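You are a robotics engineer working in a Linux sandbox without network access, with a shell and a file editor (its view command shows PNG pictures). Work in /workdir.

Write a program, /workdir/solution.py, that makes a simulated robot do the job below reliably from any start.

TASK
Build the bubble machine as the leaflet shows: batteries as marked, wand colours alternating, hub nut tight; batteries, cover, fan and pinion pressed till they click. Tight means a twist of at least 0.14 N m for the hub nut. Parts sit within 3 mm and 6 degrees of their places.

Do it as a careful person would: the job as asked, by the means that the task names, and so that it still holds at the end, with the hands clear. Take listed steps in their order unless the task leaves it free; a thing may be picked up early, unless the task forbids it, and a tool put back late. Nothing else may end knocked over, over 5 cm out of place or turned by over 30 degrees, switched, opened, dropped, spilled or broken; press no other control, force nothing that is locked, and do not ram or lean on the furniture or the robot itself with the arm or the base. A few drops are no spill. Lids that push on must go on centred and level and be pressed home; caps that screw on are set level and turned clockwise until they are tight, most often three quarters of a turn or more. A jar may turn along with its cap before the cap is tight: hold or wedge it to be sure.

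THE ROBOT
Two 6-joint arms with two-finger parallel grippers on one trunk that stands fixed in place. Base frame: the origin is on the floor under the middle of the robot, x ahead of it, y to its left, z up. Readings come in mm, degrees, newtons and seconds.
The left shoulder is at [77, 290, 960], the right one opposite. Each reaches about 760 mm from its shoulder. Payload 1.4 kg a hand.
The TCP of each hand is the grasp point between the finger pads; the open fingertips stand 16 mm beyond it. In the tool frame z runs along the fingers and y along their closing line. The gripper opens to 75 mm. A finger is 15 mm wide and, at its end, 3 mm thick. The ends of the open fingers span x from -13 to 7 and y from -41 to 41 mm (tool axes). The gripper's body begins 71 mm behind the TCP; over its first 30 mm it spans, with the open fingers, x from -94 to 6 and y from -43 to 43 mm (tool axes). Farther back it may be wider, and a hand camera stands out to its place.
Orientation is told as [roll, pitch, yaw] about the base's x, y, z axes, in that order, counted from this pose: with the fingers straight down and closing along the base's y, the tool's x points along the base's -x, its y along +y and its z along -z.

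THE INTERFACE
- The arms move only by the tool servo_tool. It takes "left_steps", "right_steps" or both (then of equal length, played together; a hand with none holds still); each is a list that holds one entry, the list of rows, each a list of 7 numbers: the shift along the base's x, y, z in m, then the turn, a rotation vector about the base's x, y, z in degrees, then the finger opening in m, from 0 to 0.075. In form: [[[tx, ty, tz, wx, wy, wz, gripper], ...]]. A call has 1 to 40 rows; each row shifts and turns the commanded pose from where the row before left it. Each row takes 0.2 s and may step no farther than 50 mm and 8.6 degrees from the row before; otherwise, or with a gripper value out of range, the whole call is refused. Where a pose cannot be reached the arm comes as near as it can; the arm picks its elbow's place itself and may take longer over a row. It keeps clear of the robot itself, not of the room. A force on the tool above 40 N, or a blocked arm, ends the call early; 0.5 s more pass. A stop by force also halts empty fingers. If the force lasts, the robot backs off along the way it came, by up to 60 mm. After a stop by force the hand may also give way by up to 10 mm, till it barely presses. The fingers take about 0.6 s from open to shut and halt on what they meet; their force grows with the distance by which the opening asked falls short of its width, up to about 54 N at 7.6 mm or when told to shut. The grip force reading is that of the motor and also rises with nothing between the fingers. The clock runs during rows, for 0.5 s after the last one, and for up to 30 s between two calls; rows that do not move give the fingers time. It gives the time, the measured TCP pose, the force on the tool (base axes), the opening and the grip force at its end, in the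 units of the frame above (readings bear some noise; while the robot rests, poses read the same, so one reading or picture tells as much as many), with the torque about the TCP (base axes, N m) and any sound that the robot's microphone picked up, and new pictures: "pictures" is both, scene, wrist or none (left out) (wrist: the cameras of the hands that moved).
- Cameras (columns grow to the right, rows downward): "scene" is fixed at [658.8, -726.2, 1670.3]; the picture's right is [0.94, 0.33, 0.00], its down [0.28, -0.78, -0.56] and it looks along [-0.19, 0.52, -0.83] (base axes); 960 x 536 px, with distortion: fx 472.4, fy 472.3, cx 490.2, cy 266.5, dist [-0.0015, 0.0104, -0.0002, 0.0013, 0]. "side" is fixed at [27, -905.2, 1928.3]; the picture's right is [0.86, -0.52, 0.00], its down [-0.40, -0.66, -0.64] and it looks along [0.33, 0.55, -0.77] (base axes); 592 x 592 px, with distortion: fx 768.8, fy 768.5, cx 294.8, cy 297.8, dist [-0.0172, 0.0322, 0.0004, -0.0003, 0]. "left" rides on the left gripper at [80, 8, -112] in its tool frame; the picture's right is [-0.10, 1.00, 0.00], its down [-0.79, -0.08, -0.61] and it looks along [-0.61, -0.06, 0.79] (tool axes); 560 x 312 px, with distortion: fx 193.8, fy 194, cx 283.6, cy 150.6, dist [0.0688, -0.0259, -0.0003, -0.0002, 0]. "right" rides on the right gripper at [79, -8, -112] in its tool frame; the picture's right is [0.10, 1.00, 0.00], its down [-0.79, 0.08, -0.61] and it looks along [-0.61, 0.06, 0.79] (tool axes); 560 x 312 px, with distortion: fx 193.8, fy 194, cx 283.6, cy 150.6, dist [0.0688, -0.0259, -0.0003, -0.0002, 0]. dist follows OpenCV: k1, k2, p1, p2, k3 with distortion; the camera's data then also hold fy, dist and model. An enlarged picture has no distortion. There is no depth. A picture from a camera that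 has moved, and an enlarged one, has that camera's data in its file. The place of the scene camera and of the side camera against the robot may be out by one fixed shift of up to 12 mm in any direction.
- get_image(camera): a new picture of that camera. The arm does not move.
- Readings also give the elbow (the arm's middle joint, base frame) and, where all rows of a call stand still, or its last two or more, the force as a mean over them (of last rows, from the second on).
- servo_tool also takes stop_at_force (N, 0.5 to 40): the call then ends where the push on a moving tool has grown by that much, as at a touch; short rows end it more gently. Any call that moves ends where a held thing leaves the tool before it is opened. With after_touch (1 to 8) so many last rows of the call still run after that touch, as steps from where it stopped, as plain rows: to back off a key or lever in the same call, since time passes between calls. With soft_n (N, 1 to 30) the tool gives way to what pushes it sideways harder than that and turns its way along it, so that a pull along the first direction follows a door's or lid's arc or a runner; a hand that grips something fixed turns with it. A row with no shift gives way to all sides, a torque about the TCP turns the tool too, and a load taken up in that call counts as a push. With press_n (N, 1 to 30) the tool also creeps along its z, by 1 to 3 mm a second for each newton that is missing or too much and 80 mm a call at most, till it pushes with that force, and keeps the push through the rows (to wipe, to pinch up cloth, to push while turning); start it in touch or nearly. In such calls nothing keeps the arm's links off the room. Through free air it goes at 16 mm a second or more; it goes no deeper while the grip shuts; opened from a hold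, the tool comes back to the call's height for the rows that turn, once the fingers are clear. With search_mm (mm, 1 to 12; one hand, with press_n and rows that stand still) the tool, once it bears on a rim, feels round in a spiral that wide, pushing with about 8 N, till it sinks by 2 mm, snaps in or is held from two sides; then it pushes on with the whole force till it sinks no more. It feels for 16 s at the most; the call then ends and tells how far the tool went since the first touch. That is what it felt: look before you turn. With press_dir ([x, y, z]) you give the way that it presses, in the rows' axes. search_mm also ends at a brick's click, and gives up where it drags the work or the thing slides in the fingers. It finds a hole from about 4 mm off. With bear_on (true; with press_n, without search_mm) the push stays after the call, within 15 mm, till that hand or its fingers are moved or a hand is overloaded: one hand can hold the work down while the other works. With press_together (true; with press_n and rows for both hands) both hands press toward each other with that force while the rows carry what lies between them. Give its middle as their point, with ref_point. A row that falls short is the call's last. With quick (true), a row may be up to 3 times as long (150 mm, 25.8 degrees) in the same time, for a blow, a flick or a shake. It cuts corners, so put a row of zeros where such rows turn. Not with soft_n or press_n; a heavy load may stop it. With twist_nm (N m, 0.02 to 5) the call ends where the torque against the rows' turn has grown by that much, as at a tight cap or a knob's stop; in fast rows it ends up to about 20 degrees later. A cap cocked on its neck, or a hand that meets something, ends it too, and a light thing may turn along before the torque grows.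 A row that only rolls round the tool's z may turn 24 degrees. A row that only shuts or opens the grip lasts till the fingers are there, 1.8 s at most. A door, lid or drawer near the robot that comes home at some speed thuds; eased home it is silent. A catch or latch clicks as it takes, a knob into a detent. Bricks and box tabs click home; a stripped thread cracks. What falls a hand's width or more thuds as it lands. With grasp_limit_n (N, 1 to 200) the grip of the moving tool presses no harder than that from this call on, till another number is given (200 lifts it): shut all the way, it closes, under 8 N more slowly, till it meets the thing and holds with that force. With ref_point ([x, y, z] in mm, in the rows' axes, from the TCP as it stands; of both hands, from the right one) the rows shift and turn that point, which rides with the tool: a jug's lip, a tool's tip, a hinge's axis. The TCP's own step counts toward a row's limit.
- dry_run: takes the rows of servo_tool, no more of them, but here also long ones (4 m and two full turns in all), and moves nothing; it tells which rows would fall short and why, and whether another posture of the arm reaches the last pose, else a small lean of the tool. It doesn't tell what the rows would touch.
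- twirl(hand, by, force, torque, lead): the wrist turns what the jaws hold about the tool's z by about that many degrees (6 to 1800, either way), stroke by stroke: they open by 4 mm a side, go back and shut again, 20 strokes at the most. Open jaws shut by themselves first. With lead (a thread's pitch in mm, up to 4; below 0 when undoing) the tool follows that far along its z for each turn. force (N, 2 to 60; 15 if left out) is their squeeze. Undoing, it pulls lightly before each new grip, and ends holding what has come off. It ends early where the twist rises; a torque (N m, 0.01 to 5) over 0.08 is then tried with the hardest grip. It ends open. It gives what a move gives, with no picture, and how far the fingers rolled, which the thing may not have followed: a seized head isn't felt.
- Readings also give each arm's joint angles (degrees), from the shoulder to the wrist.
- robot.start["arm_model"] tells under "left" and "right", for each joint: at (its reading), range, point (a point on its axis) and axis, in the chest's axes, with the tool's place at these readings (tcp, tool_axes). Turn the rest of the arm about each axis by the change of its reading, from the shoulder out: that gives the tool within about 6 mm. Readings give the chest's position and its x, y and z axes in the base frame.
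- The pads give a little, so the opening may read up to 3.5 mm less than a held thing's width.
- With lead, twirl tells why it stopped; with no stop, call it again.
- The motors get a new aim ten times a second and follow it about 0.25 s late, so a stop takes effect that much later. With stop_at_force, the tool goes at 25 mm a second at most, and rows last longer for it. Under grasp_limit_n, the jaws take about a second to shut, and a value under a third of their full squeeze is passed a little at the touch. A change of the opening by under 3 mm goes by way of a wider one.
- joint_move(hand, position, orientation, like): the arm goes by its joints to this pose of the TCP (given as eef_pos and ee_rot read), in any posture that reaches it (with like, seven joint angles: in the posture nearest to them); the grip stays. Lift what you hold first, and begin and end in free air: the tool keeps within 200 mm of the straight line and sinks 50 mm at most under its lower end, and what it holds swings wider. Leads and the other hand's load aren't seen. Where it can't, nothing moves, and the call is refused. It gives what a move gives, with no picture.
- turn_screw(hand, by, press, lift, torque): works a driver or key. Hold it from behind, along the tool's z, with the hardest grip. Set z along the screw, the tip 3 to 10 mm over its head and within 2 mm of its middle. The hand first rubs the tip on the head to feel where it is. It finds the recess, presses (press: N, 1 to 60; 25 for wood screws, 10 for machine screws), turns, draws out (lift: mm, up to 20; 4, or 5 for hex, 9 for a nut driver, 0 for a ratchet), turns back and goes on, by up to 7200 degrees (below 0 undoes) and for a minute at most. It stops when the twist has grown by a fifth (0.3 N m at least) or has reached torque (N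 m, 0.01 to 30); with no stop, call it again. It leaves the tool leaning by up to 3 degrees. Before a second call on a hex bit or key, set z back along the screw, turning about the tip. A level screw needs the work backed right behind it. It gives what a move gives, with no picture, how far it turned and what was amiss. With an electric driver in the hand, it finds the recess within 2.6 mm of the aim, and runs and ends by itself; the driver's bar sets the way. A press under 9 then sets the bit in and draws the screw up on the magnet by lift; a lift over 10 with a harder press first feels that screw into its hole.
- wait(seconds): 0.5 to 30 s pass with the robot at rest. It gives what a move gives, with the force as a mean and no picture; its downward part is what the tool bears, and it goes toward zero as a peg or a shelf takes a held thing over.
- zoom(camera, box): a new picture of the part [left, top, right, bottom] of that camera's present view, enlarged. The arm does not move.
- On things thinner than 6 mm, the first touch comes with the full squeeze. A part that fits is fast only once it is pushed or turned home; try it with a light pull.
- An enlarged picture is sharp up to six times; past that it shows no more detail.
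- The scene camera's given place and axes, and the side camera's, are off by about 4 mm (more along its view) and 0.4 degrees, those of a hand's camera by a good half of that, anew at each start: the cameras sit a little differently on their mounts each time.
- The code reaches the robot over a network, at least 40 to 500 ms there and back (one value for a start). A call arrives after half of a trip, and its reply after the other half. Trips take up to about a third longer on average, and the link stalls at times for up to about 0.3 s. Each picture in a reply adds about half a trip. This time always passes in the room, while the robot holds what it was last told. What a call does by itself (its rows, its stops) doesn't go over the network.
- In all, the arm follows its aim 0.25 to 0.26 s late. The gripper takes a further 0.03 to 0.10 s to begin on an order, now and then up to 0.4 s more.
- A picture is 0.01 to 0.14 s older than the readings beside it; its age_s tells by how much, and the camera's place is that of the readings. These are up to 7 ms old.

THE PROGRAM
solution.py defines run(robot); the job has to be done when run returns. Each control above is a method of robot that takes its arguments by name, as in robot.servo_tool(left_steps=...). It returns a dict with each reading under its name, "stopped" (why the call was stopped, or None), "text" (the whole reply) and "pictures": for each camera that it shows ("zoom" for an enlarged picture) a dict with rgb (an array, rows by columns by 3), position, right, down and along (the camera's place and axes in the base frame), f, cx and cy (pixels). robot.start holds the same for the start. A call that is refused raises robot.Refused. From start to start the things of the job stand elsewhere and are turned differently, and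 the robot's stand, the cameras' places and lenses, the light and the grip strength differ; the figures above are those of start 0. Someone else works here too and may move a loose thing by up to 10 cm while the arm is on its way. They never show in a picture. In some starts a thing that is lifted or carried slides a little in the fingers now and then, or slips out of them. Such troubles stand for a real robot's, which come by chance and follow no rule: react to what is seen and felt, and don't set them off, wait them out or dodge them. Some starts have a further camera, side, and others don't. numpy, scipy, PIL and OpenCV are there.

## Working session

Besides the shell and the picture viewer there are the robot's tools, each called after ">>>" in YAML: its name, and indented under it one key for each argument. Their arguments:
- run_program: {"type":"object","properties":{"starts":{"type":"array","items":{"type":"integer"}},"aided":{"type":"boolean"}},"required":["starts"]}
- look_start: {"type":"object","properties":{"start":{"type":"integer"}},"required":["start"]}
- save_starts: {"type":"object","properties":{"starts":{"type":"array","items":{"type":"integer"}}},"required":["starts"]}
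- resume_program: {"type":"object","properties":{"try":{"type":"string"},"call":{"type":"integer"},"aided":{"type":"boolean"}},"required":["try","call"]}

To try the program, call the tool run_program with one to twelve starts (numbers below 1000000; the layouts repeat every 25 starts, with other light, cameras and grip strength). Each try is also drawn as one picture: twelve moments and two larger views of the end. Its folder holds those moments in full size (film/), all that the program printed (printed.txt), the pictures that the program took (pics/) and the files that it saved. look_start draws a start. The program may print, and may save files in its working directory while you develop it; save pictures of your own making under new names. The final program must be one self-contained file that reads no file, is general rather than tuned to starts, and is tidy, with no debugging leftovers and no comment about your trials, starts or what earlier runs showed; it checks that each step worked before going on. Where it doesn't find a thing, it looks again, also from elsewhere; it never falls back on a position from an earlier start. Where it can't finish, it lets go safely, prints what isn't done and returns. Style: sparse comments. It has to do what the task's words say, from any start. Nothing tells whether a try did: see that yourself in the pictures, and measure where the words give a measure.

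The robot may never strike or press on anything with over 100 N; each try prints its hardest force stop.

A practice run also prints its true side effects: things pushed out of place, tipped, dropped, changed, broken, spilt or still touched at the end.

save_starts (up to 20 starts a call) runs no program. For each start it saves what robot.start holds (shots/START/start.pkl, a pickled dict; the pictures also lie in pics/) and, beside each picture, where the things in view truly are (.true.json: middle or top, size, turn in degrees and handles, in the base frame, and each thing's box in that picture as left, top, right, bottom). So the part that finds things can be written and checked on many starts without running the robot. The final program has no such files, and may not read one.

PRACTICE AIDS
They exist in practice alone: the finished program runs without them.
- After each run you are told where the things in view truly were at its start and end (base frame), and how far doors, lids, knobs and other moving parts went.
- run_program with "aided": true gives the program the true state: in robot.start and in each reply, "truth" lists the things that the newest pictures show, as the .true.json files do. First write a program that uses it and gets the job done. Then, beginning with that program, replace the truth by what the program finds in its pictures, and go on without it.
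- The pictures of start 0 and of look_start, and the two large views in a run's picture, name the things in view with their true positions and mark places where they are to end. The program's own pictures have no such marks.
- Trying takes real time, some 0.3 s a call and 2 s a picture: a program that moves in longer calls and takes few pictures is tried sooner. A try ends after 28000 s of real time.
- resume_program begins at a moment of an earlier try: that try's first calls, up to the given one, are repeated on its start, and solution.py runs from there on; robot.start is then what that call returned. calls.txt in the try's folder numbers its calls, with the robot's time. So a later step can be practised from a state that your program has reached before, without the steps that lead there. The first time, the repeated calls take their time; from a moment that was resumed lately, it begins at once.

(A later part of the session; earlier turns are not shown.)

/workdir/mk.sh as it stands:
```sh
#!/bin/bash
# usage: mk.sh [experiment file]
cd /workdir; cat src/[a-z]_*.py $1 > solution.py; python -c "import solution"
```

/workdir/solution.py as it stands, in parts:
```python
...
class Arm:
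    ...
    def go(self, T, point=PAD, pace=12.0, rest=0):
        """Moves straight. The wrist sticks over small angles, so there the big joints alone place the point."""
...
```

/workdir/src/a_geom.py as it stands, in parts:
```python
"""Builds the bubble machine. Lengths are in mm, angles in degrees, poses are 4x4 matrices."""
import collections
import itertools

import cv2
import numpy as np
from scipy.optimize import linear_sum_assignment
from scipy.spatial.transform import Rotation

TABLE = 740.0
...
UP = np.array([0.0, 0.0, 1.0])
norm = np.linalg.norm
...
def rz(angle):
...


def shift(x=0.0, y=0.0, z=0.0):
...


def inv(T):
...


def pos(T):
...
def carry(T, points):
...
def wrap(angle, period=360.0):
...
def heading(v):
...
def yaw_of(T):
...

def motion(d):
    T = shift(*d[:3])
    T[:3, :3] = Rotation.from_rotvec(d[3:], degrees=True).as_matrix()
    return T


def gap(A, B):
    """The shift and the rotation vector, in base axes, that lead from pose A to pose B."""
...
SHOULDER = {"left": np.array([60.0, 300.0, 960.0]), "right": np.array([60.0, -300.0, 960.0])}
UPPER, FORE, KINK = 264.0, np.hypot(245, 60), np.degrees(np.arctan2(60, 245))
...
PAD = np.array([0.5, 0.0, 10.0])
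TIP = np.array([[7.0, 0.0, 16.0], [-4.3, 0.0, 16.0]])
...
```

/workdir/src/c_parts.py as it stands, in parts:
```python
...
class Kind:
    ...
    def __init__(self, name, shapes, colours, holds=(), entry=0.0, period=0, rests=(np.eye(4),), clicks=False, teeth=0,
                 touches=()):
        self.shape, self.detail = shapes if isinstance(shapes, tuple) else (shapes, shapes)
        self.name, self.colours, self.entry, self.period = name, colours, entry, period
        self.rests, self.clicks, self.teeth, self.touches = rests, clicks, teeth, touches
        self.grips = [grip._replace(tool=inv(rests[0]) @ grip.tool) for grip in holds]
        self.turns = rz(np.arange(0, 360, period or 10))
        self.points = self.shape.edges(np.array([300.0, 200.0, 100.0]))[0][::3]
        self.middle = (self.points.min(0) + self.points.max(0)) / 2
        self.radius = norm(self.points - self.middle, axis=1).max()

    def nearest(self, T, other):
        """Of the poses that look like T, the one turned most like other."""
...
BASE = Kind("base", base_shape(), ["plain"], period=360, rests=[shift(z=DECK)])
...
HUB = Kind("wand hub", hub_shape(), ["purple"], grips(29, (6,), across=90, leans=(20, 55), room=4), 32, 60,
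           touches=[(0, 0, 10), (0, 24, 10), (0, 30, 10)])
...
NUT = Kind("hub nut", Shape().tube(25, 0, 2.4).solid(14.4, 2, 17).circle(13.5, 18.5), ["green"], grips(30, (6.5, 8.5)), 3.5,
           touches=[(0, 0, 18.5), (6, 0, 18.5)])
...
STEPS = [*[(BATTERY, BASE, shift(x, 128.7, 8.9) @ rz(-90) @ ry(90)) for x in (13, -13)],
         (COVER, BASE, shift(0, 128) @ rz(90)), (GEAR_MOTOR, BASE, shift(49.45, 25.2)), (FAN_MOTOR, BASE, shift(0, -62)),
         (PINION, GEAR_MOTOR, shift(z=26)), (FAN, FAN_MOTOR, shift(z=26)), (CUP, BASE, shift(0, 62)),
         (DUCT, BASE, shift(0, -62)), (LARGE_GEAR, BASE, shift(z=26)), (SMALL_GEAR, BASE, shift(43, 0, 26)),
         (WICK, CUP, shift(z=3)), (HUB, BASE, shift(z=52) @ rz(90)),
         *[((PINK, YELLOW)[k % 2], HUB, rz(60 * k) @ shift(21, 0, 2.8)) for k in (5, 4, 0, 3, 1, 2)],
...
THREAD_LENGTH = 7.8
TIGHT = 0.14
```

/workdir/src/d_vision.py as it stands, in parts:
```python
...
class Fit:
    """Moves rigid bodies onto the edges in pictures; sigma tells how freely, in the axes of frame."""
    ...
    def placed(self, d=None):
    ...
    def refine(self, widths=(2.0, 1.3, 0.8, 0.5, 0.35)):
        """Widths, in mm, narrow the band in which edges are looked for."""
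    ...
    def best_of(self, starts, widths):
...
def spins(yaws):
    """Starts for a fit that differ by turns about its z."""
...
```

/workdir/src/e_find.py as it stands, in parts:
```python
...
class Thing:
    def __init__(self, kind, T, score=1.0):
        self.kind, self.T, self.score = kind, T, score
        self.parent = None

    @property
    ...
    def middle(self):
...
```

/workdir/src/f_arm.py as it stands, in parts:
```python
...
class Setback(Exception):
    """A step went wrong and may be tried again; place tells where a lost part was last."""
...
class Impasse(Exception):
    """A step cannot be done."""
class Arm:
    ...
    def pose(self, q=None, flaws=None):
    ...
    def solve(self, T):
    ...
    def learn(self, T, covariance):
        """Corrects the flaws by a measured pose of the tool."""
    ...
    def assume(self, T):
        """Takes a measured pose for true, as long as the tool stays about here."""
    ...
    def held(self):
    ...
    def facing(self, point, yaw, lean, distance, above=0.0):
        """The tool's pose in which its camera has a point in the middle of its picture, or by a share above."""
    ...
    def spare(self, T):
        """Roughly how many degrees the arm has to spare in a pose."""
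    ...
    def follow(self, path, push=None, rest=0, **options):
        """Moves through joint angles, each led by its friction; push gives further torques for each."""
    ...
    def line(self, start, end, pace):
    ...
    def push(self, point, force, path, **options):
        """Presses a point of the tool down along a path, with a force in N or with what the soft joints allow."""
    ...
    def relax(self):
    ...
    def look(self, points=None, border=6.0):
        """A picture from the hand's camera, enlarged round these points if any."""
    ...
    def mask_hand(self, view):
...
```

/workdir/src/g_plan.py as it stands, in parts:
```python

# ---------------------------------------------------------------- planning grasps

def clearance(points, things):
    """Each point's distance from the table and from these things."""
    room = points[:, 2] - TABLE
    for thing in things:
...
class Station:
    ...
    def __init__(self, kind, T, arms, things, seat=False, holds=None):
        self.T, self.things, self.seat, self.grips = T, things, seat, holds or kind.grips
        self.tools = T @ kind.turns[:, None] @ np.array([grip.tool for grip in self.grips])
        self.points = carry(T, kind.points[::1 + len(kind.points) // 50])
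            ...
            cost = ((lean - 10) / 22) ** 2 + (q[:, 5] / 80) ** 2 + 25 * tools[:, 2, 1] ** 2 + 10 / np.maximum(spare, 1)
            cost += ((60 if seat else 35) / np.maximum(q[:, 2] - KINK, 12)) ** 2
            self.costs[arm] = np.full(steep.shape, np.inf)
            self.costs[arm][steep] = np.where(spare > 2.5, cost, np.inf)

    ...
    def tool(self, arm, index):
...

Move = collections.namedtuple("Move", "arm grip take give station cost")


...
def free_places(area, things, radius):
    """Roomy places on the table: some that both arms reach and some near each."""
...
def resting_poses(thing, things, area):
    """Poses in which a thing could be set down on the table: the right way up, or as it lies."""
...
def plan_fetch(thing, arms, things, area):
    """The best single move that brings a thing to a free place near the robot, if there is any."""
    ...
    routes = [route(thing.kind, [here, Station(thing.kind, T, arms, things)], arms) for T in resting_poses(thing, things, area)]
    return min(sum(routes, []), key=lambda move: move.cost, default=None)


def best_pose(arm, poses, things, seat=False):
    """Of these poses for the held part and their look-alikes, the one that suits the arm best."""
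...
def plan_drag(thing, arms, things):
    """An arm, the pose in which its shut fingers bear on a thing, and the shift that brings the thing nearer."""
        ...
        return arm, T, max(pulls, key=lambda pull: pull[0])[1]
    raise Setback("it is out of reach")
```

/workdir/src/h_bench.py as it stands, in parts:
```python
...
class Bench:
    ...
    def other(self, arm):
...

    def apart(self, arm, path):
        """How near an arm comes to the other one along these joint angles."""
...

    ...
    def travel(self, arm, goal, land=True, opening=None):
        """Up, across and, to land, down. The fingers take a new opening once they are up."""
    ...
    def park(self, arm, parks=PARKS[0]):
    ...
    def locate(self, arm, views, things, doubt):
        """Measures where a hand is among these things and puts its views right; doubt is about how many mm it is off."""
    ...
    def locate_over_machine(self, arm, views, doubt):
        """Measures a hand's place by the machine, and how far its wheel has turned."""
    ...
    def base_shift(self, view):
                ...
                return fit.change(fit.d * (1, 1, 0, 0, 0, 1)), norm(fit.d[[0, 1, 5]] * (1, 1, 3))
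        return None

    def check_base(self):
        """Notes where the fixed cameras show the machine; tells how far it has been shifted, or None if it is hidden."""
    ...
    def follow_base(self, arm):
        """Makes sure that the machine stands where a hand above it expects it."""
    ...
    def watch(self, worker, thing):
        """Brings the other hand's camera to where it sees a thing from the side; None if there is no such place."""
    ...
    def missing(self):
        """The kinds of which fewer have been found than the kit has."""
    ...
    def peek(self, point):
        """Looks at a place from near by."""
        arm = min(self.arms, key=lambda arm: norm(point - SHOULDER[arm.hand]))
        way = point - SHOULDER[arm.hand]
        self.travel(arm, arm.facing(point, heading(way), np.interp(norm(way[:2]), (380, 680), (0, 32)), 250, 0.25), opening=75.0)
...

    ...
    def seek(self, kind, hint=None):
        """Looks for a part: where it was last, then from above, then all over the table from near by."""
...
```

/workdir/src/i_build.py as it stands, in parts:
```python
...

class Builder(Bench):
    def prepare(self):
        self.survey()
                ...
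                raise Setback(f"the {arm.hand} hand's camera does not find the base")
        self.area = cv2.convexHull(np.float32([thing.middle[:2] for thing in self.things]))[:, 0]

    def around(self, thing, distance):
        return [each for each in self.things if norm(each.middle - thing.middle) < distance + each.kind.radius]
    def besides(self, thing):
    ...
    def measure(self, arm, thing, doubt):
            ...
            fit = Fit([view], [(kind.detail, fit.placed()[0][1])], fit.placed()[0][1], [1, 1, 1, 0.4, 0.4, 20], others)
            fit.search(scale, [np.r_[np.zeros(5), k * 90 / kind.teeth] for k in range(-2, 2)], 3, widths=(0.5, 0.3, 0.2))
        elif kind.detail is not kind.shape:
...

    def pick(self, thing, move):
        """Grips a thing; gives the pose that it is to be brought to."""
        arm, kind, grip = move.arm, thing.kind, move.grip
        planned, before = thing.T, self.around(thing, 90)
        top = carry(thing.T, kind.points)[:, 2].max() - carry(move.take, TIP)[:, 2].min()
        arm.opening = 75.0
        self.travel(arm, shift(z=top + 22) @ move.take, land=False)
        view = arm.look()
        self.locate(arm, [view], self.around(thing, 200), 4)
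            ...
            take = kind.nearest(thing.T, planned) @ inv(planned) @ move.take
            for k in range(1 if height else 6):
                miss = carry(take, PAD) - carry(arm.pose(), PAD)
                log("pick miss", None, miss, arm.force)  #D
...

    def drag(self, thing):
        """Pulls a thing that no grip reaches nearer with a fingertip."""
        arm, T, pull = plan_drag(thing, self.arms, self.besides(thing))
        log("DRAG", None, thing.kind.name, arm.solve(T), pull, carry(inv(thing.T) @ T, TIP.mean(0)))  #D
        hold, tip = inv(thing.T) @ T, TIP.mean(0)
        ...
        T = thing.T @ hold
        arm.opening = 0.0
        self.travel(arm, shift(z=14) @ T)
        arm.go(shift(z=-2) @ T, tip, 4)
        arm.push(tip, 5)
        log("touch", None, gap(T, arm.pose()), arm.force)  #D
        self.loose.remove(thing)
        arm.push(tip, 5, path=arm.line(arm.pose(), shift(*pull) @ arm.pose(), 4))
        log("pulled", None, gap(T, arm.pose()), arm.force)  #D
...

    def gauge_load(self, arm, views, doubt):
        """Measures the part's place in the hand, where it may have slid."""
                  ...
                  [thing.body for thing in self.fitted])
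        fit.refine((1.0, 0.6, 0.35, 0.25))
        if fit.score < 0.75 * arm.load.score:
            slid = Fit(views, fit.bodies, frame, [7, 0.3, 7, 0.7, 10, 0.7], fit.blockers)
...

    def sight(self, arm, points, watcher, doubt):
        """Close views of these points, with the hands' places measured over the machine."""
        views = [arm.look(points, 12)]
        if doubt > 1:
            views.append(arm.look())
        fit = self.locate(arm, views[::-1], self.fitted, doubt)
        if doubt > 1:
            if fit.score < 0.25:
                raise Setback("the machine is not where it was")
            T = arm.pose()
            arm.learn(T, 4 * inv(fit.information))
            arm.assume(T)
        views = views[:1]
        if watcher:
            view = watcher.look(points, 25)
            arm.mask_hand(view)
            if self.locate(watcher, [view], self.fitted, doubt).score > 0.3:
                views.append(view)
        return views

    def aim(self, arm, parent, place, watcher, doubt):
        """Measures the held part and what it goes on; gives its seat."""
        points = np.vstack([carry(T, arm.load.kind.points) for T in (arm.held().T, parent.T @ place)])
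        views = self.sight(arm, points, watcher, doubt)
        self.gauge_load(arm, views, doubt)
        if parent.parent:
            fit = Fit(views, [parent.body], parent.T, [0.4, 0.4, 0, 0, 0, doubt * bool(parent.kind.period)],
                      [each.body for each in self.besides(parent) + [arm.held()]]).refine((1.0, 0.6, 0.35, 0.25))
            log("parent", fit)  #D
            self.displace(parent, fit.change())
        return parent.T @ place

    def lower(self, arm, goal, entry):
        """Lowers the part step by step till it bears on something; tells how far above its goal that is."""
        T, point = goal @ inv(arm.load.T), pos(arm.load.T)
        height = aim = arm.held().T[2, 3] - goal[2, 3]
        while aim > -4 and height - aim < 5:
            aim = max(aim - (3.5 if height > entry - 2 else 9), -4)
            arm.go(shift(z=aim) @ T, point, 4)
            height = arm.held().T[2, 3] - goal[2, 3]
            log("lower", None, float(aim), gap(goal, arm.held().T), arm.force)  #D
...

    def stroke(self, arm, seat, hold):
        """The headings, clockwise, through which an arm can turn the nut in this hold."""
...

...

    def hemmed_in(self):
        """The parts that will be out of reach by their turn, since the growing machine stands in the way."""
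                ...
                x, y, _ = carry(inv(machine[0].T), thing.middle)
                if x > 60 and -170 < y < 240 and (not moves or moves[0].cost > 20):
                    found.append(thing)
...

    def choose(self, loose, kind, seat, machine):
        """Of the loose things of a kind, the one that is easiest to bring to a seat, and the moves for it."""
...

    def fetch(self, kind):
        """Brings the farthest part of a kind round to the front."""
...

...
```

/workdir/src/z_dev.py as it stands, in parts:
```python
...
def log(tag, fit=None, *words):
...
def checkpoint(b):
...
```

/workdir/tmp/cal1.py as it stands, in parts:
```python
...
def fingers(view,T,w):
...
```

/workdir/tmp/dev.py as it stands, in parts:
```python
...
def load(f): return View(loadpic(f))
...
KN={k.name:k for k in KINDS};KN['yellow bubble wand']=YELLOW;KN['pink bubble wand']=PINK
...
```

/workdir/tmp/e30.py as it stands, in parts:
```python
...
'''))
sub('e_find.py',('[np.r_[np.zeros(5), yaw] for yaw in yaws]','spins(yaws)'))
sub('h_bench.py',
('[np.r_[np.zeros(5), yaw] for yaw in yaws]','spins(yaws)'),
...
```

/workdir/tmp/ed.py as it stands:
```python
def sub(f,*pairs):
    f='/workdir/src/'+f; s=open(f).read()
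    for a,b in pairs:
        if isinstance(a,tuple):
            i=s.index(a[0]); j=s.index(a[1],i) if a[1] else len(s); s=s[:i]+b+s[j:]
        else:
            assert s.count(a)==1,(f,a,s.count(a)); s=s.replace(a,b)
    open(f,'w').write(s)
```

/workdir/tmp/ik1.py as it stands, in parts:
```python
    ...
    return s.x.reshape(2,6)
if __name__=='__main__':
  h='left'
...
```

```bash
cd /workdir && cat > tmp/e31.py <<'E'
from ed import sub
sub('g_plan.py',
('''            cost += ((60 if seat else 35) / np.maximum(q[:, 2] - KINK, 12)) ** 2
''','''            cost += ((60 if seat else 35) / np.maximum(q[:, 2] - KINK, 12)) ** 2 + 8 * (q[:, 2] < STRETCHED)
            cost += seat * (q[:, 4] / 30) ** 2
'''),
('''# ---------------------------------------------------------------- planning grasps
''','''# ---------------------------------------------------------------- planning grasps

STRETCHED = KINK + 26  # with the elbow straighter than this the hand cannot be placed finely

'''),
('''    raise Setback("it is out of reach")''','''    return None'''))
sub('i_build.py',
('''class Builder(Bench):
''','''# Steps down in mm with forces in N, tried in turn where a part sticks.
EFFORTS = ((2.5, 0), (4.5, 0), (2, 3), (1, 6), (0, 10), (0, 15), (0, 20), (0, 25))
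# Where a part is set down, outward and to the left of its place; under a push the soft wrist slides it outward.
TOUCHDOWNS = ((-1.2, 0), (-2.6, 0), (-0.3, 0), (-1.8, 0), (-1.5, 1), (-1.5, -1), (-3.8, 0), (0.8, 0), (-1, 0.6), (-2, -0.6))
FINE = (1.0, 0.6, 0.35, 0.25)


class Builder(Bench):
    area = hint = None
    clicked = False

'''),
('''[np.r_[np.zeros(5), k * 90 / kind.teeth] for k in range(-2, 2)]''','''spins(kind.phases)'''),
('''        arm.opening = 75.0
        self.travel(arm, shift(z=top + 22) @ move.take, land=False)
''','''        self.travel(arm, shift(z=top + 22) @ move.take, False, 75.0)
'''),
('''            for k in range(1 if height else 6):
''','''            if arm.solve(take)[2] < STRETCHED - 7 and not stretched:
                raise Setback("it lies farther off than it seemed")
            for k in range(1 if height else 6):
'''),
('''        planned, before = thing.T, self.around(thing, 90)
''','''        planned, before, stretched = thing.T, self.around(thing, 90), arm.solve(move.take)[2] < STRETCHED
'''),
(('''    def drag(self''','''        log("DRAG"'''),'''    def drag(self, thing, moves):
        """Pulls a thing nearer with a fingertip if these moves hardly reach it; tells whether it did."""
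        if moves and moves[0].arm.solve(moves[0].take)[2] >= STRETCHED:
            return False
        way = plan_drag(thing, self.arms, self.besides(thing))
        if not way and not moves:
            self.loose.remove(thing)
            raise Setback("it is out of reach")
        if way:
            self.pull(thing, *way)
        return bool(way)

    def pull(self, thing, arm, T, pull):
'''),
('''        arm.opening = 75.0
        self.travel(arm, tool(thing.middle + 60 * UP, heading(thing.middle - SHOULDER[arm.hand]), 45))
''','''        self.travel(arm, tool(thing.middle + 60 * UP, heading(thing.middle - SHOULDER[arm.hand]), 45), opening=75.0)
'''),
('''        arm.opening = 0.0
        self.travel(arm, shift(z=14) @ T)
''','''        self.travel(arm, shift(z=14) @ T, opening=0.0)
'''),
('''        arm.push(tip, 5)
''','''        arm.push(tip, 5, [arm.q])
'''),
('''path=arm.line(arm.pose(), shift(*pull)''','''arm.line(arm.pose(), shift(*pull)'''),
('''        fit.refine((1.0, 0.6, 0.35, 0.25))
        if fit.score < 0.75''','''        fit.refine(FINE)
        if fit.score < 0.75'''),
(('''    def sight(self''','''    def stroke(self'''),'''    def sight(self, arm, points, watcher, doubt):
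        """Close views of these points, with the hands' places measured over the machine."""
        views = [arm.look(points, 12)]
        if doubt > 1 or self.wheel:
            views.append(arm.look())
        fit = self.locate_over_machine(arm, views[::-1], doubt)
        if doubt > 1:
            if fit.score < 0.25:
                raise Setback("the machine is not where it was")
            T = arm.pose()
            arm.learn(T, 4 * inv(fit.information))
            arm.assume(T)
        views = views[:1]
        if watcher:
            view = watcher.look(points, 25)
            arm.mask_hand(view)
            if self.locate(watcher, [view], self.fitted, doubt).score > 0.3:
                views.append(view)
        return views

    def aim(self, arm, parent, place, watcher, doubt):
        """Measures the held part and what it goes on; gives its seat."""
        points = np.vstack([carry(T, arm.load.kind.points) for T in (arm.held().T, parent.T @ place)])
        views = self.sight(arm, points, watcher, doubt)
        self.gauge_load(arm, views, doubt)
        if parent.kind is BASE:
            return parent.T @ place
        play = np.array([0.6, 0.6, 0, 0, 0, 1.5 * bool(parent.kind.period)])
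        fit = Fit(views, [parent.body], parent.T, play / 2, [each.body for each in self.besides(parent) + [arm.held()]])
        fit.refine(FINE)
        log("parent", fit)  #D
        return parent.T @ motion(np.clip(fit.d, -play, play)) @ place

    def lower(self, arm, goal, aside=None):
        """Lowers the part step by step onto the table or, touching down aside, into its seat; gives its height."""
        kind, point, T = arm.load.kind, pos(arm.load.T), goal @ inv(arm.load.T)
        seating, outward = aside is not None, rz(arm.q[0])[:3, 0]
        off, level = pos(arm.held().T) - pos(goal), 0
        for _ in range(40):
            inside = off[2] < kind.entry - 4
            step, force = EFFORTS[level]
            if force > seating * (6 if not inside or off @ outward > 1.8 else 25 if kind.clicks else 10):
                break
            step = 7 if seating and inside and not force else step
            target = shift(*max(off[2] - step, -3) * UP + (aside if seating and not inside else 0)) @ T
            try:
                if force:
                    arm.push(point, force, [arm.solve(target)])
                else:
                    arm.go(target, point, 4)
            except Setback:
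                if not arm.load:
                    raise
                break
            before, off = off, pos(arm.held().T) - pos(goal)
            log("press" if force else "lower", None, force, gap(goal, arm.held().T), arm.force)  #D
            if force == 25 or ("snap" in arm.heard if seating and kind.clicks else off[2] < 1.2 and force > 5):
                break
            if off[2] < 1.2 and seating:
                level = max(level + 1, 3)
            elif before[2] - off[2] < max(0.8, step / 5) or force and off[2] < 8:
                level = max(level + 1, 2 * (seating and inside))
            elif before[2] - off[2] > 3 or not force:
                level = 0
        arm.relax()
        return off[2]

    def insert(self, arm, parent, place):
        """Brings the held part to its place on the parent and keeps hold of it; gives the arm that watches."""
        kind = arm.load.kind
        self.travel(arm, shift(z=kind.entry + 20) @ parent.T @ place @ inv(arm.load.T), land=False)
        self.follow_base(arm)
        self.gauge_load(arm, [arm.look(carry(arm.held().T, kind.points), 12)], 2)
        place = inv(parent.T) @ best_pose(arm, [parent.T @ place], self.things, True)
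        self.travel(arm, shift(z=kind.entry + 10) @ parent.T @ place @ inv(arm.load.T))
        watcher = self.watch(arm, arm.held())
        arm.heard = ""
        for attempt, touchdown in enumerate(TOUCHDOWNS):
            if attempt % 2 == 0 or parent.kind is HUB:
                goal = self.aim(arm, parent, place, watcher, 1 if attempt else 3)
            log("aim", None, gap(goal, arm.held().T), arm.force)  #D
            aside = carry(rz(arm.q[0]), (*touchdown, 0))
            arm.go(shift(*aside + (kind.entry + 5) * UP) @ goal @ inv(arm.load.T), pos(arm.load.T), 4, 1)
            if attempt == 0:
                goal = self.aim(arm, parent, place, None, 0.7)
            height = self.lower(arm, goal, aside)
            self.clicked = "snap" in arm.heard
            if kind.clicks and self.clicked:
                return watcher
            if height < 3 and not kind.clicks:
                goal = self.aim(arm, parent, place, watcher, 1)
                log("seated", None, gap(goal, arm.held().T), arm.force)  #D
                if arm.held().T[2, 3] - goal[2, 3] < min(3, kind.entry / 2):
                    return watcher
            log("PECK", None, kind.name)  #D
            arm.go(shift(z=kind.entry + 8) @ goal @ inv(arm.load.T), pos(arm.load.T), 4, 1)
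        raise Setback("it does not go in")

    def release(self, arm, thing):
        """Lets a thing go and lifts the fingers clear of it."""
        arm.load, self.hint = None, thing.middle
        arm.grip(arm.width + 5)
        top = carry(thing.T, thing.kind.points)[:, 2].max() - carry(arm.pose(), TIP)[:, 2].min()
        arm.go(shift(z=max(top, 0) + 8) @ arm.pose(), pace=6)
        return thing

    def confirm(self, arm, watcher, thing, place, sides=(None, 0, 30)):
        """Looks, if need be from further sides, whether a part sits in its place; if so it joins the machine."""
        kind = thing.kind
        for side in sides:
            if side is not None:
                yaw = heading(thing.middle - SHOULDER[arm.hand]) + side * np.sign(SHOULDER[arm.hand][1])
                self.travel(arm, arm.facing(thing.middle, yaw, 18, 200), opening=75.0)
                watcher = self.watch(arm, thing)
            views = self.sight(arm, carry(thing.T, kind.points), watcher, 1 if side is None else 3)
            seat = kind.nearest(thing.parent.T @ place, thing.T)
            level, free = (Fit(views, [(kind.detail, seat)], seat, sigma, [each.body for each in self.fitted])
                           for sigma in ([1, 1, 0, 0, 0, 3 + max(kind.phases)], [4, 4, 4, 6, 6, 20]))
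            level.best_of(spins(kind.phases), (1.5, *FINE))
            free.best_of([level.d + (0, 0, z, 0, 0, 0) for z in (0, 4, 8)], (2.5, 1.5, *FINE))
            log("free", free)  #D
            log("RESULT", level, kind.name, level.d + free.d * (0, 0, 1, 1, 1, 0))  #D
            if kind.clicks and not self.clicked:
                continue
            if level.score > max(0.25, 0.75 * free.score) and norm(level.d[:2]) < 2.5:
                thing.T = seat @ rz(level.d[5] * (len(kind.phases) > 1))
                self.fitted.append(thing)
                return True
        if free.score > 0.35:
            self.loose.append(Thing(kind, free.placed()[0][1]))
        return False

    def put_down(self, arm, poses):
        kind = arm.load.kind
        goal = best_pose(arm, poses, self.things)
        self.travel(arm, shift(z=25) @ goal @ inv(arm.load.T), land=False)
        self.locate(arm, [arm.look()], self.around(arm.held(), 200), 4)
        self.gauge_load(arm, [arm.look(carry(arm.held().T, kind.points), 12)], 2)
        arm.go(shift(z=8) @ goal @ inv(arm.load.T))
        self.lower(arm, goal)
        thing = self.release(arm, arm.held())
        thing.T = shift(*(pos(thing.T) - pos(goal))[:2]) @ goal
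        self.loose.append(thing)

    def lay_aside(self, arm):
        """Puts the held part on the table, upright or else as it sits in the fingers."""
        kind = arm.load.kind
        try:
            self.put_down(arm, resting_poses(arm.held(), self.things, self.area))
        except Setback:
            if not arm.load:
                raise
            poses = [tool((*place, 0), heading(place - SHOULDER[arm.hand][:2]), lean) @ arm.load.T
                     for place in free_places(self.area, self.things, kind.radius) for lean in (0, 15, 30)]
            self.put_down(arm, [shift(z=TABLE + 3 - carry(T, kind.points)[:, 2].min()) @ T for T in poses])
            self.loose.pop()

'''),
(('''    def stroke(self''','''    def hemmed_in(self'''),'''    def stroke(self, arm, nut, hold):
        """The headings, clockwise, through which an arm can turn the nut in this hold."""
        lean = heading((nut.T @ hold)[:3, 1]) - 90
        yaws = heading(nut.middle - SHOULDER[arm.hand]) - lean + np.arange(80, -81, -4)
        tools = nut.T @ rz(yaws) @ hold
        good = (arm.spare(tools) > 6) & (arm.solve(tools)[:, 2] > KINK + 22)
        runs = np.split(np.arange(len(yaws)), np.flatnonzero(np.diff(good)) + 1)
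        return yaws[max(runs, key=lambda run: good[run].sum())] if good.any() else yaws[:0]

    def tighten(self, arm, nut):
        """Turns the gripped nut clockwise through one stroke; tells whether it became tight."""
        hold = inv(nut.T) @ arm.pose()
        point, yaws = pos(inv(hold)), self.stroke(arm, nut, hold)
        if len(yaws) == 0:
            raise Setback("the hand cannot turn it")
        end = nut.T @ rz(yaws[-1])

        def left():
            return wrap(yaw_of(arm.pose() @ inv(hold)) - yaw_of(end) - 90) + 90

        for _ in range(12):
            if left() > 4:
                try:
                    path = [arm.solve(end @ rz(yaw) @ hold) for yaw in np.linspace(left(), 0, int(left() / 4) + 2)[1:]]
                    arm.push(point, 6, path, twist_nm=0.15)
                except Setback as why:
                    if "torque" not in str(why):
                        raise
            yaw, twists = left(), [0.0]
            for step in range(1, 14):
                arm.push(point, 9, [arm.solve(end @ rz(yaw - 1 - step) @ hold)])
                twists.append(arm.moment[2] - np.cross(arm.pose()[:3, :3] @ point / 1000, arm.force)[2])
                log("creep", None, float(yaw), step, twists[-1], arm.width)  #D
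                if min(twists[-2:]) > TIGHT + 0.09:
                    return True
                if step > 1 and max(twists[-2:]) < 0.1:
                    break
            if yaw < 15:
                break
        return False

    def centre_on(self, arm, nut, doubt):
        if self.locate(arm, [arm.look(carry(nut.T, NUT.points), 12)], [nut], doubt).score < 0.25:
            raise Setback("it is not where it was")

    def screw(self, place):
        """Runs the nut down its thread, stroke by stroke, till it is tight at the thread's end."""
        nut = self.fitted[-1]
        arm, grip = max(itertools.product(self.arms, NUT.grips), key=lambda way: len(self.stroke(way[0], nut, way[1].tool))
                        - 9 * way[1].cost - 6 * abs(way[1].tool[2, 0] + 0.3))
        if len(self.stroke(arm, nut, grip.tool)) < 5:
            raise Impasse("no hand can turn it")
        hold = rz(self.stroke(arm, nut, grip.tool)[0]) @ grip.tool
        self.park(self.other(arm))
        self.travel(arm, shift(z=28) @ nut.T @ hold, opening=grip.width + 12)
        self.follow_base(arm)
        self.centre_on(arm, nut, 4)
        arm.go(shift(z=3) @ nut.T @ hold, pace=6, rest=1)
        for _ in range(60):
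            self.centre_on(arm, nut, 2)
            for k in range(5):
                arm.go(nut.T @ hold, rest=1)
                if norm(carry(nut.T @ hold, PAD) - carry(arm.pose(), PAD)) < 1 + 0.2 * k:
                    break
            arm.grip(0, grasp_limit_n=40)
            log("STROKE", None, arm.width, len(self.stroke(arm, nut, grip.tool)))  #D
            if abs(arm.width - grip.width + 1) > 4:
                raise Setback("the grip missed")
            self.centre_on(arm, nut, 1)
            tight = self.tighten(arm, nut)
            arm.relax()
            if tight:
                break
            arm.grip(grip.width + 12)
            back = wrap(heading((nut.T @ hold)[:3, 1]) - heading(arm.pose()[:3, 1]) - 90) + 90
            arm.follow([arm.solve(nut.T @ shift(z=2) @ rz(-yaw) @ hold) for yaw in np.linspace(back, 0, 24)], rest=1)
        else:
            raise Impasse("it does not get tight")
        self.release(arm, nut)
        self.fitted.remove(nut)
        try:
            return self.confirm(arm, None, nut, place @ shift(z=-THREAD_LENGTH), (0, 30))
        finally:
            self.fitted = [each for each in self.fitted if each is not nut] + [nut]

    def recover(self):
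        """Sets down what a hand still holds, frees the fingers and looks whether the machine has been shifted."""
        for arm in self.arms:
            if arm.load:
                self.lay_aside(arm)
            if arm.opening == 0:
                arm.relax()
                arm.grip(arm.width + 8)
        self.check_base()

'''),
('''(not moves or moves[0].cost > 20)''','''(not moves or moves[0].cost > 20)'''),
(('''    def fetch(self''',''),'''    def find(self, kind):
        self.seek(kind, self.hint)
        if all(each.kind is not kind for each in self.loose):
            raise Impasse("it is not to be found")

    def fetch(self, kind):
        """Brings the farthest part of a kind round to the front; tells whether it is there."""
        self.find(kind)
        thing = max((each for each in self.loose if each.kind is kind), key=lambda each: each.middle[0])
        self.hint = thing.middle
        moves = plan_fetch(thing, self.arms, self.besides(thing), self.area)
        log("FETCH", None, kind.name, moves and moves[0].cost)  #D
        if self.drag(thing, moves):
            return False
        self.put_down(moves[0].arm, [self.pick(thing, moves[0])])
        return True

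    def fit_part(self, kind, parent_kind, place):
        """Makes the next move with a part; tells whether the part is in its place after it."""
        parent = next(thing for thing in self.fitted if thing.kind is parent_kind)
        part = Thing(kind, parent.T @ place, parent=parent)
        if self.hint is not None and norm((self.hint - part.middle)[:2]) < 25 and kind in self.missing():
            if self.confirm(self.nearer_arm(part.middle), None, part, place, (0, 30)):
                return True
        self.find(kind)
        moves, thing = self.choose(self.loose, kind, parent.T @ place, self.fitted)
        log("PLAN", None, kind.name, [(m.arm.hand, m.grip.width, round(m.cost, 1), m.arm.solve(m.take).round(), m.arm.solve(m.give).round()) for m in moves])  #D
        self.hint, self.clicked = thing.middle, False
        if self.drag(thing, moves):
            return False
        arm, goal = moves[0].arm, self.pick(thing, moves[0])
        if len(moves) > 1:
            self.put_down(arm, [goal])
            return False
        watcher = self.insert(arm, parent, inv(parent.T) @ kind.nearest(parent.T @ place, goal))
        part.T = self.release(arm, arm.held()).T
        if not self.confirm(arm, watcher, part, place):
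            raise Setback("it does not sit right")
        return True

    def persist(self, action, *details):
        """Repeats an action till it is done, clearing up after each setback."""
        self.hint, trouble = None, None
        for _ in range(14):
            try:
                if trouble:
                    self.recover()
                trouble = None
                if action(*details):
                    return
            except Setback as why:
                log("SETBACK", None, why)  #D
                trouble, self.hint = why, self.hint if why.place is None else why.place
        raise Impasse(trouble or "it could not be brought there")

    def withdraw(self):
        """Sets down what is still held and takes both hands clear."""
        for arm in self.arms:
            for action in (self.lay_aside, self.lay_aside, self.park, self.park):
                with contextlib.suppress(Setback, self.robot.Refused):
                    if action == self.park:
                        arm.load = None
                        arm.grip(arm.width + 8)
                    if arm.load or action == self.park:
                        action(arm)


def run(robot):
    builder, job = Builder(robot), "finding the base"
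    try:
        builder.persist(builder.prepare)
        for thing in builder.hemmed_in():
            checkpoint(builder)  #D
            with contextlib.suppress(Impasse):
                builder.persist(builder.fetch, thing.kind)
        for kind, parent, place in STEPS:
            checkpoint(builder)  #D
            job = "fitting the " + kind.name
            builder.persist(builder.fit_part, kind, parent, place)
        job = "tightening the hub nut"
        checkpoint(builder)  #D
        builder.persist(builder.screw, place)
        print("The bubble machine is built.")
    except (Impasse, robot.Refused) as why:
        print(f"Not done: {job} and all that follows ({why}).")
    builder.withdraw()
'''),
('''        self.area = cv2.convexHull(np.float32([thing.middle[:2] for thing in self.things]))[:, 0]
''','''        self.area = cv2.convexHull(np.float32([thing.middle[:2] for thing in self.things]))[:, 0]
        return True
'''))
sub('g_plan.py',('''    return min(sum(routes, []), key=lambda move: move.cost, default=None)''','''    return sorted(sum(routes, []), key=lambda move: move.cost)[:1]'''))
sub('e_find.py',('''    def __init__(self, kind, T, score=1.0):
        self.kind, self.T, self.score = kind, T, score
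        self.parent = None
''','''    def __init__(self, kind, T, score=1.0, parent=None):
        self.kind, self.T, self.score, self.parent = kind, T, score, parent
'''))
sub('h_bench.py',('''    def apart(self''','''    def nearer_arm(self, point):
        return min(self.arms, key=lambda arm: norm(point - SHOULDER[arm.hand]))

    def apart(self'''),
('''        arm = min(self.arms, key=lambda arm: norm(point - SHOULDER[arm.hand]))
        way''','''        arm = self.nearer_arm(point)
        way'''))
sub('a_geom.py',('import collections\n','import collections\nimport contextlib\n'),('from scipy.optimize import linear_sum_assignment\n',''))
sub('c_parts.py',('''        self.turns = rz(''','''        self.phases = np.arange(-2, 2) * 90 / teeth if teeth else range(-24, 25, 6) if period == 60 else [0]
        self.turns = rz('''))
E
cd tmp && python e31.py && cd .. && grep -n "linear_sum\|tilt_of" src/*.py; ./mk.sh && cat sm.py tmp/p1.py; ls exp; cat exp/$(ls -t exp | head -1)
```

```text
src/a_geom.py:75:def tilt_of(T):
import sys,re,glob
for run in sys.argv[1:]:
  for d in sorted(glob.glob(f'/workdir/runs/{run}')):
    out=[]
    for l in open(d+'/log.txt'):
        m=re.match(r'\[(\d+) (\d+)s\] (PLAN|FETCH|DRAG|SETBACK|PECK|RESULT|BASE MOVED|gone|HIDDEN|STROKE|Traceback|TOPPLED|FINAL|NOTE)(.*)',l)
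        if not m: continue
        n,t,tag,rest=m.groups()
        if tag=='PLAN': w=f"|{n}{rest.split('[')[0].rstrip()}:"+''.join(x[0] for x in re.findall(r"'(left|right)'",rest))
        elif tag=='RESULT':
            v=[float(x) for x in rest.split('[')[1].split(']')[0].split()]; e=sum(x*x for x in v[:3])**.5; a=sum(x*x for x in v[3:])**.5; s=float(re.search(r'score (\S+)',rest)[1])
            w='ok' if e<1.6 and a<3 and s>.33 else f'R({e:.1f},{a:.0f},{s})'
        elif tag=='SETBACK': w=f'!{n}'+('DROP' if 'left the tool' in rest else rest.replace('it is ','').replace('it ','')[:42])
        elif tag=='PECK': w='p'
        elif tag=='STROKE': w='s'
        elif tag=='HIDDEN': w='h'
        else: w=tag+rest.split('[')[0].rstrip()[:40]
        if out and out[-1][0]==w: out[-1][1]+=1
        else: out.append([w,1])
    print(d.split('/')[-1],' '.join(w+(f'x{k}' if k>1 else '') for w,k in out)[:int(1500)])
from dev import *
lay=pickle.load(open('/workdir/tmp/lay.pkl','rb'))
class R: pass
for n in map(int,sys.argv[1:]):
    r=R(); r.start=pickle.load(open(f'/workdir/shots/{n}/start.pkl','rb'))
    b=Builder(r); B,items=lay[n]; B=shift(z=1)@B
    b.fitted=[Thing(BASE,B)]; b.loose=[Thing(KN[k],T) for k,T in items]
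    b.area=cv2.convexHull(np.float32([t.middle[:2] for t in b.loose]))[:,0]
    out=[]; t0=time.time()
    def drag(t):
        try:
            a,T,p=plan_drag(t,b.arms,b.besides(t)); t.T=shift(*p)@t.T; out.append(f'drag {t.kind.name} {a.solve(T).round()}{p[:2].round()}'.replace('.','')); return True
        except Setback: out.append('NODRAG '+t.kind.name)
    for t in b.hemmed_in():
        for k in range(4):
            m=plan_fetch(t,b.arms,b.besides(t),b.area)
            if m: t.T=m.station.T; out.append(f'fetch {t.kind.name} w{m.grip.width} {m.cost:.0f}'); break
            if not drag(t): break
    for kind,par,seat in STEPS:
        seat=next(t.T for t in b.fitted if t.kind is par)@seat
        for k in range(4):
            m,t=b.choose(b.loose,kind,seat,b.fitted)
            if m or not t or not drag(t): break
        if t: b.loose.remove(t)
        if t and not m: out.append('NONE '+kind.name)
        if m and (len(m)>1 or m[-1].cost>17): out.append(f"{kind.name}:{''.join(x.arm.hand[0] for x in m)}{m[-1].cost:.0f}")
        b.fitted.append(Thing(kind,seat))
    print(n,f'{time.time()-t0:.0f}s',' '.join('; '.join(out).split()))
base.py
e1.py
e10.py
e11.py
e12.py
e13.py
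e14.py
e2.py
e3.py
e4.py
e5.py
e6.py
e7.py
e8.py
e9.py
def experiment(robot):
    b=Builder(robot); restore(b,STATE)
    arm=b.arms[1]; w=b.arms[0]
    goal=NUT.nearest(b.fitted[0].T@shift(z=72),arm.held().T)@rz(50)
    point=pos(arm.load.T); th=-50
    def rep(tag,*a): log(tag,None,*a,gap(goal,arm.held().T)[[2,5]],arm.moment[2],arm.width)
    for stroke in range(14):
        hold=inv(arm.load.T)
        h=gap(goal,arm.held().T)[2]
        checkpoint(b)
        while True:
            try:
                arm.push(point,6,0,[arm.solve(goal@shift(z=h)@rz(t)@hold) for t in np.arange(th-1,-71,-4)],twist_nm=0.1)
                rep('end'); stop=False
            except Setback as e:
                rep('stop'); stop=True
            th=gap(goal,arm.held().T)[5]
            if stop or arm.moment[2]>.15:
                checkpoint(b)
                for k in range(1,30):
                    arm.push(point,8,0,[arm.solve(goal@shift(z=h-.4)@rz(th-1.5*k)@hold)]); rep('creep',float(th-1.5*k))
                    if k==3 and arm.moment[2]<.1: break
                else: return
                th=gap(goal,arm.held().T)[5]
            if th<-60: break
        arm.push(point,2)
        b.sight(arm,goal,None,1)
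        h=gap(goal,arm.held().T)[2]
        arm.grip(40)
        arm.follow([arm.solve(goal@shift(z=h+2)@rz(t)@hold) for t in range(-62,71,6)],rest=1); th=70
        b.locate(arm,[arm.look(pos(goal)[None],70)],b.fitted)
        for k in range(4):
            T=goal@shift(z=h)@rz(th)@hold
            arm.go(T,rest=1)
            if norm(carry(T,PAD)-carry(arm.pose(),PAD))<1: break
        arm.grip(0)
        b.sight(arm,goal,None,1)
```

```bash
cd /workdir/tmp && cat > e32.py <<'E'
from ed import sub
sub('a_geom.py',(('def tilt_of','def motion'),''))
sub('g_plan.py',('''Move = collections.namedtuple("Move", "arm grip take give station cost")
''','''class Move(collections.namedtuple("Move", "arm grip take give station cost")):
    @property
    def stretched(self):
        return self.arm.solve(self.take)[2] < STRETCHED
'''))
sub('i_build.py',
('''        planned, before, stretched = thing.T, self.around(thing, 90), arm.solve(move.take)[2] < STRETCHED
''','''        planned, before, stretched = thing.T, self.around(thing, 90), move.stretched
'''),
('''moves and moves[0].arm.solve(moves[0].take)[2] >= STRETCHED''','''moves and not moves[0].stretched'''),
('''(not moves or moves[0].cost > 20)''','''(not moves or moves[0].stretched or moves[0].cost > 20)'''),
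('''        """Sets down what a hand still holds, frees the fingers and looks whether the machine has been shifted."""''','''        """Sets down what a hand still holds and frees the fingers."""'''),
('''                arm.grip(arm.width + 8)
        self.check_base()
''','''                arm.grip(arm.width + 8)
'''),
('''                    self.recover()
                trouble = None''','''                    self.recover()
                    self.check_base()
                trouble = None'''),
(('''        """Sets down what is still held and takes both hands clear."""''','''

def run('''),'''        """Lets go of everything and takes both hands clear."""
        for arm in self.arms * 2:
            with contextlib.suppress(Setback, self.robot.Refused):
                self.recover()
                self.park(arm)
'''))
E
python e32.py && cat > p1.py <<'E'
from dev import *
lay=pickle.load(open('/workdir/tmp/lay.pkl','rb'))
class R: pass
def setup(n):
    r=R(); r.start=pickle.load(open(f'/workdir/shots/{n}/start.pkl','rb'))
    b=Builder(r); B,items=lay[n]; B=shift(z=1)@B
    b.fitted=[Thing(BASE,B)]; b.loose=[Thing(KN[k],T) for k,T in items]
    b.area=cv2.convexHull(np.float32([t.middle[:2] for t in b.loose]))[:,0]
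    return b
if __name__=='__main__':
  for n in map(int,sys.argv[1:]):
    b=setup(n); out=[]; t0=time.time()
    def drag(t,m):
        if m and not m[0].stretched: return False
        w=plan_drag(t,b.arms,b.besides(t))
        if w: a,T,p=w; t.T=shift(*p)@t.T; out.append(f'drag {t.kind.name} J3={a.solve(T)[2]:.0f} {norm(p):.0f}'); return True
        out.append(f'NODRAG {t.kind.name} {t.middle[:2].round()}')
    for t in b.hemmed_in():
        for k in range(4):
            m=plan_fetch(t,b.arms,b.besides(t),b.area)
            if drag(t,m): continue
            if m: t.T=m[0].station.T; out.append(f'fetch {t.kind.name} w{m[0].grip.width} {m[0].cost:.0f}')
            break
    for kind,par,seat in STEPS:
        seat=next(t.T for t in b.fitted if t.kind is par)@seat
        for k in range(4):
            m,t=b.choose(b.loose,kind,seat,b.fitted)
            if not t or not drag(t,m): break
        if t: b.loose.remove(t)
        if t and not m: out.append('NONE '+kind.name)
        if m and (len(m)>1 or m[-1].cost>17): out.append(f"{kind.name}:{''.join(x.arm.hand[0] for x in m)}{m[-1].cost:.0f}")
        b.fitted.append(Thing(kind,seat))
    print(n,f'{time.time()-t0:.0f}s',' '.join('; '.join(out).split()).replace(' wand',''))
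E
(python p1.py 0 1 2 3 4 5 6 7 8 9 > o1.txt &  python p1.py 10 11 12 13 14 15 16 17 18 19 > o2.txt; wait); cat o1.txt o2.txt
```

```text
0 10s pink:rr22
1 8s 
2 13s drag yellow J3=58 110; fetch yellow w5 14
3 9s pink:r20
4 10s fan duct:lr12
5 15s fan:lr13; drag hub J3=52 110
6 29s fetch pinion w13 10; NODRAG hub nut [ 756. -120.]; gear motor:l39; fan motor:lr16; pinion:l21; fan:lr16; small gear:lr26; yellow:r19; pink:r20; yellow:r20; yellow:r17; NODRAG hub nut [ 756. -120.]; NONE hub nut
7 11s pink:rr18; drag hub nut J3=53 110
8 19s fetch fan motor w4 21; hub:r19; yellow:r21
9 9s drag hub J3=52 110; yellow:rl35
10 15s fan duct:lr13; pink:r23
11 13s 
12 11s fan duct:r17; drag yellow J3=68 110
13 10s fetch yellow w5 15
14 11s 
15 15s fetch yellow w12 10
16 13s drag fan J3=62 110; fan:lr15; yellow:rr23
17 9s drag yellow J3=59 110; yellow:rr21; drag yellow J3=59 110
18 9s drag hub J3=46 110; pink:r17
19 12s drag cover J3=58 110; fan motor:lr13; fan duct:lr12
```

```bash
cd /workdir && ./mk.sh && sed -i "s/'left the tool' in rest/'slipped' in rest/" sm.py && python -m pyflakes solution.py 2>/dev/null | head
```

```text
(no output)
```

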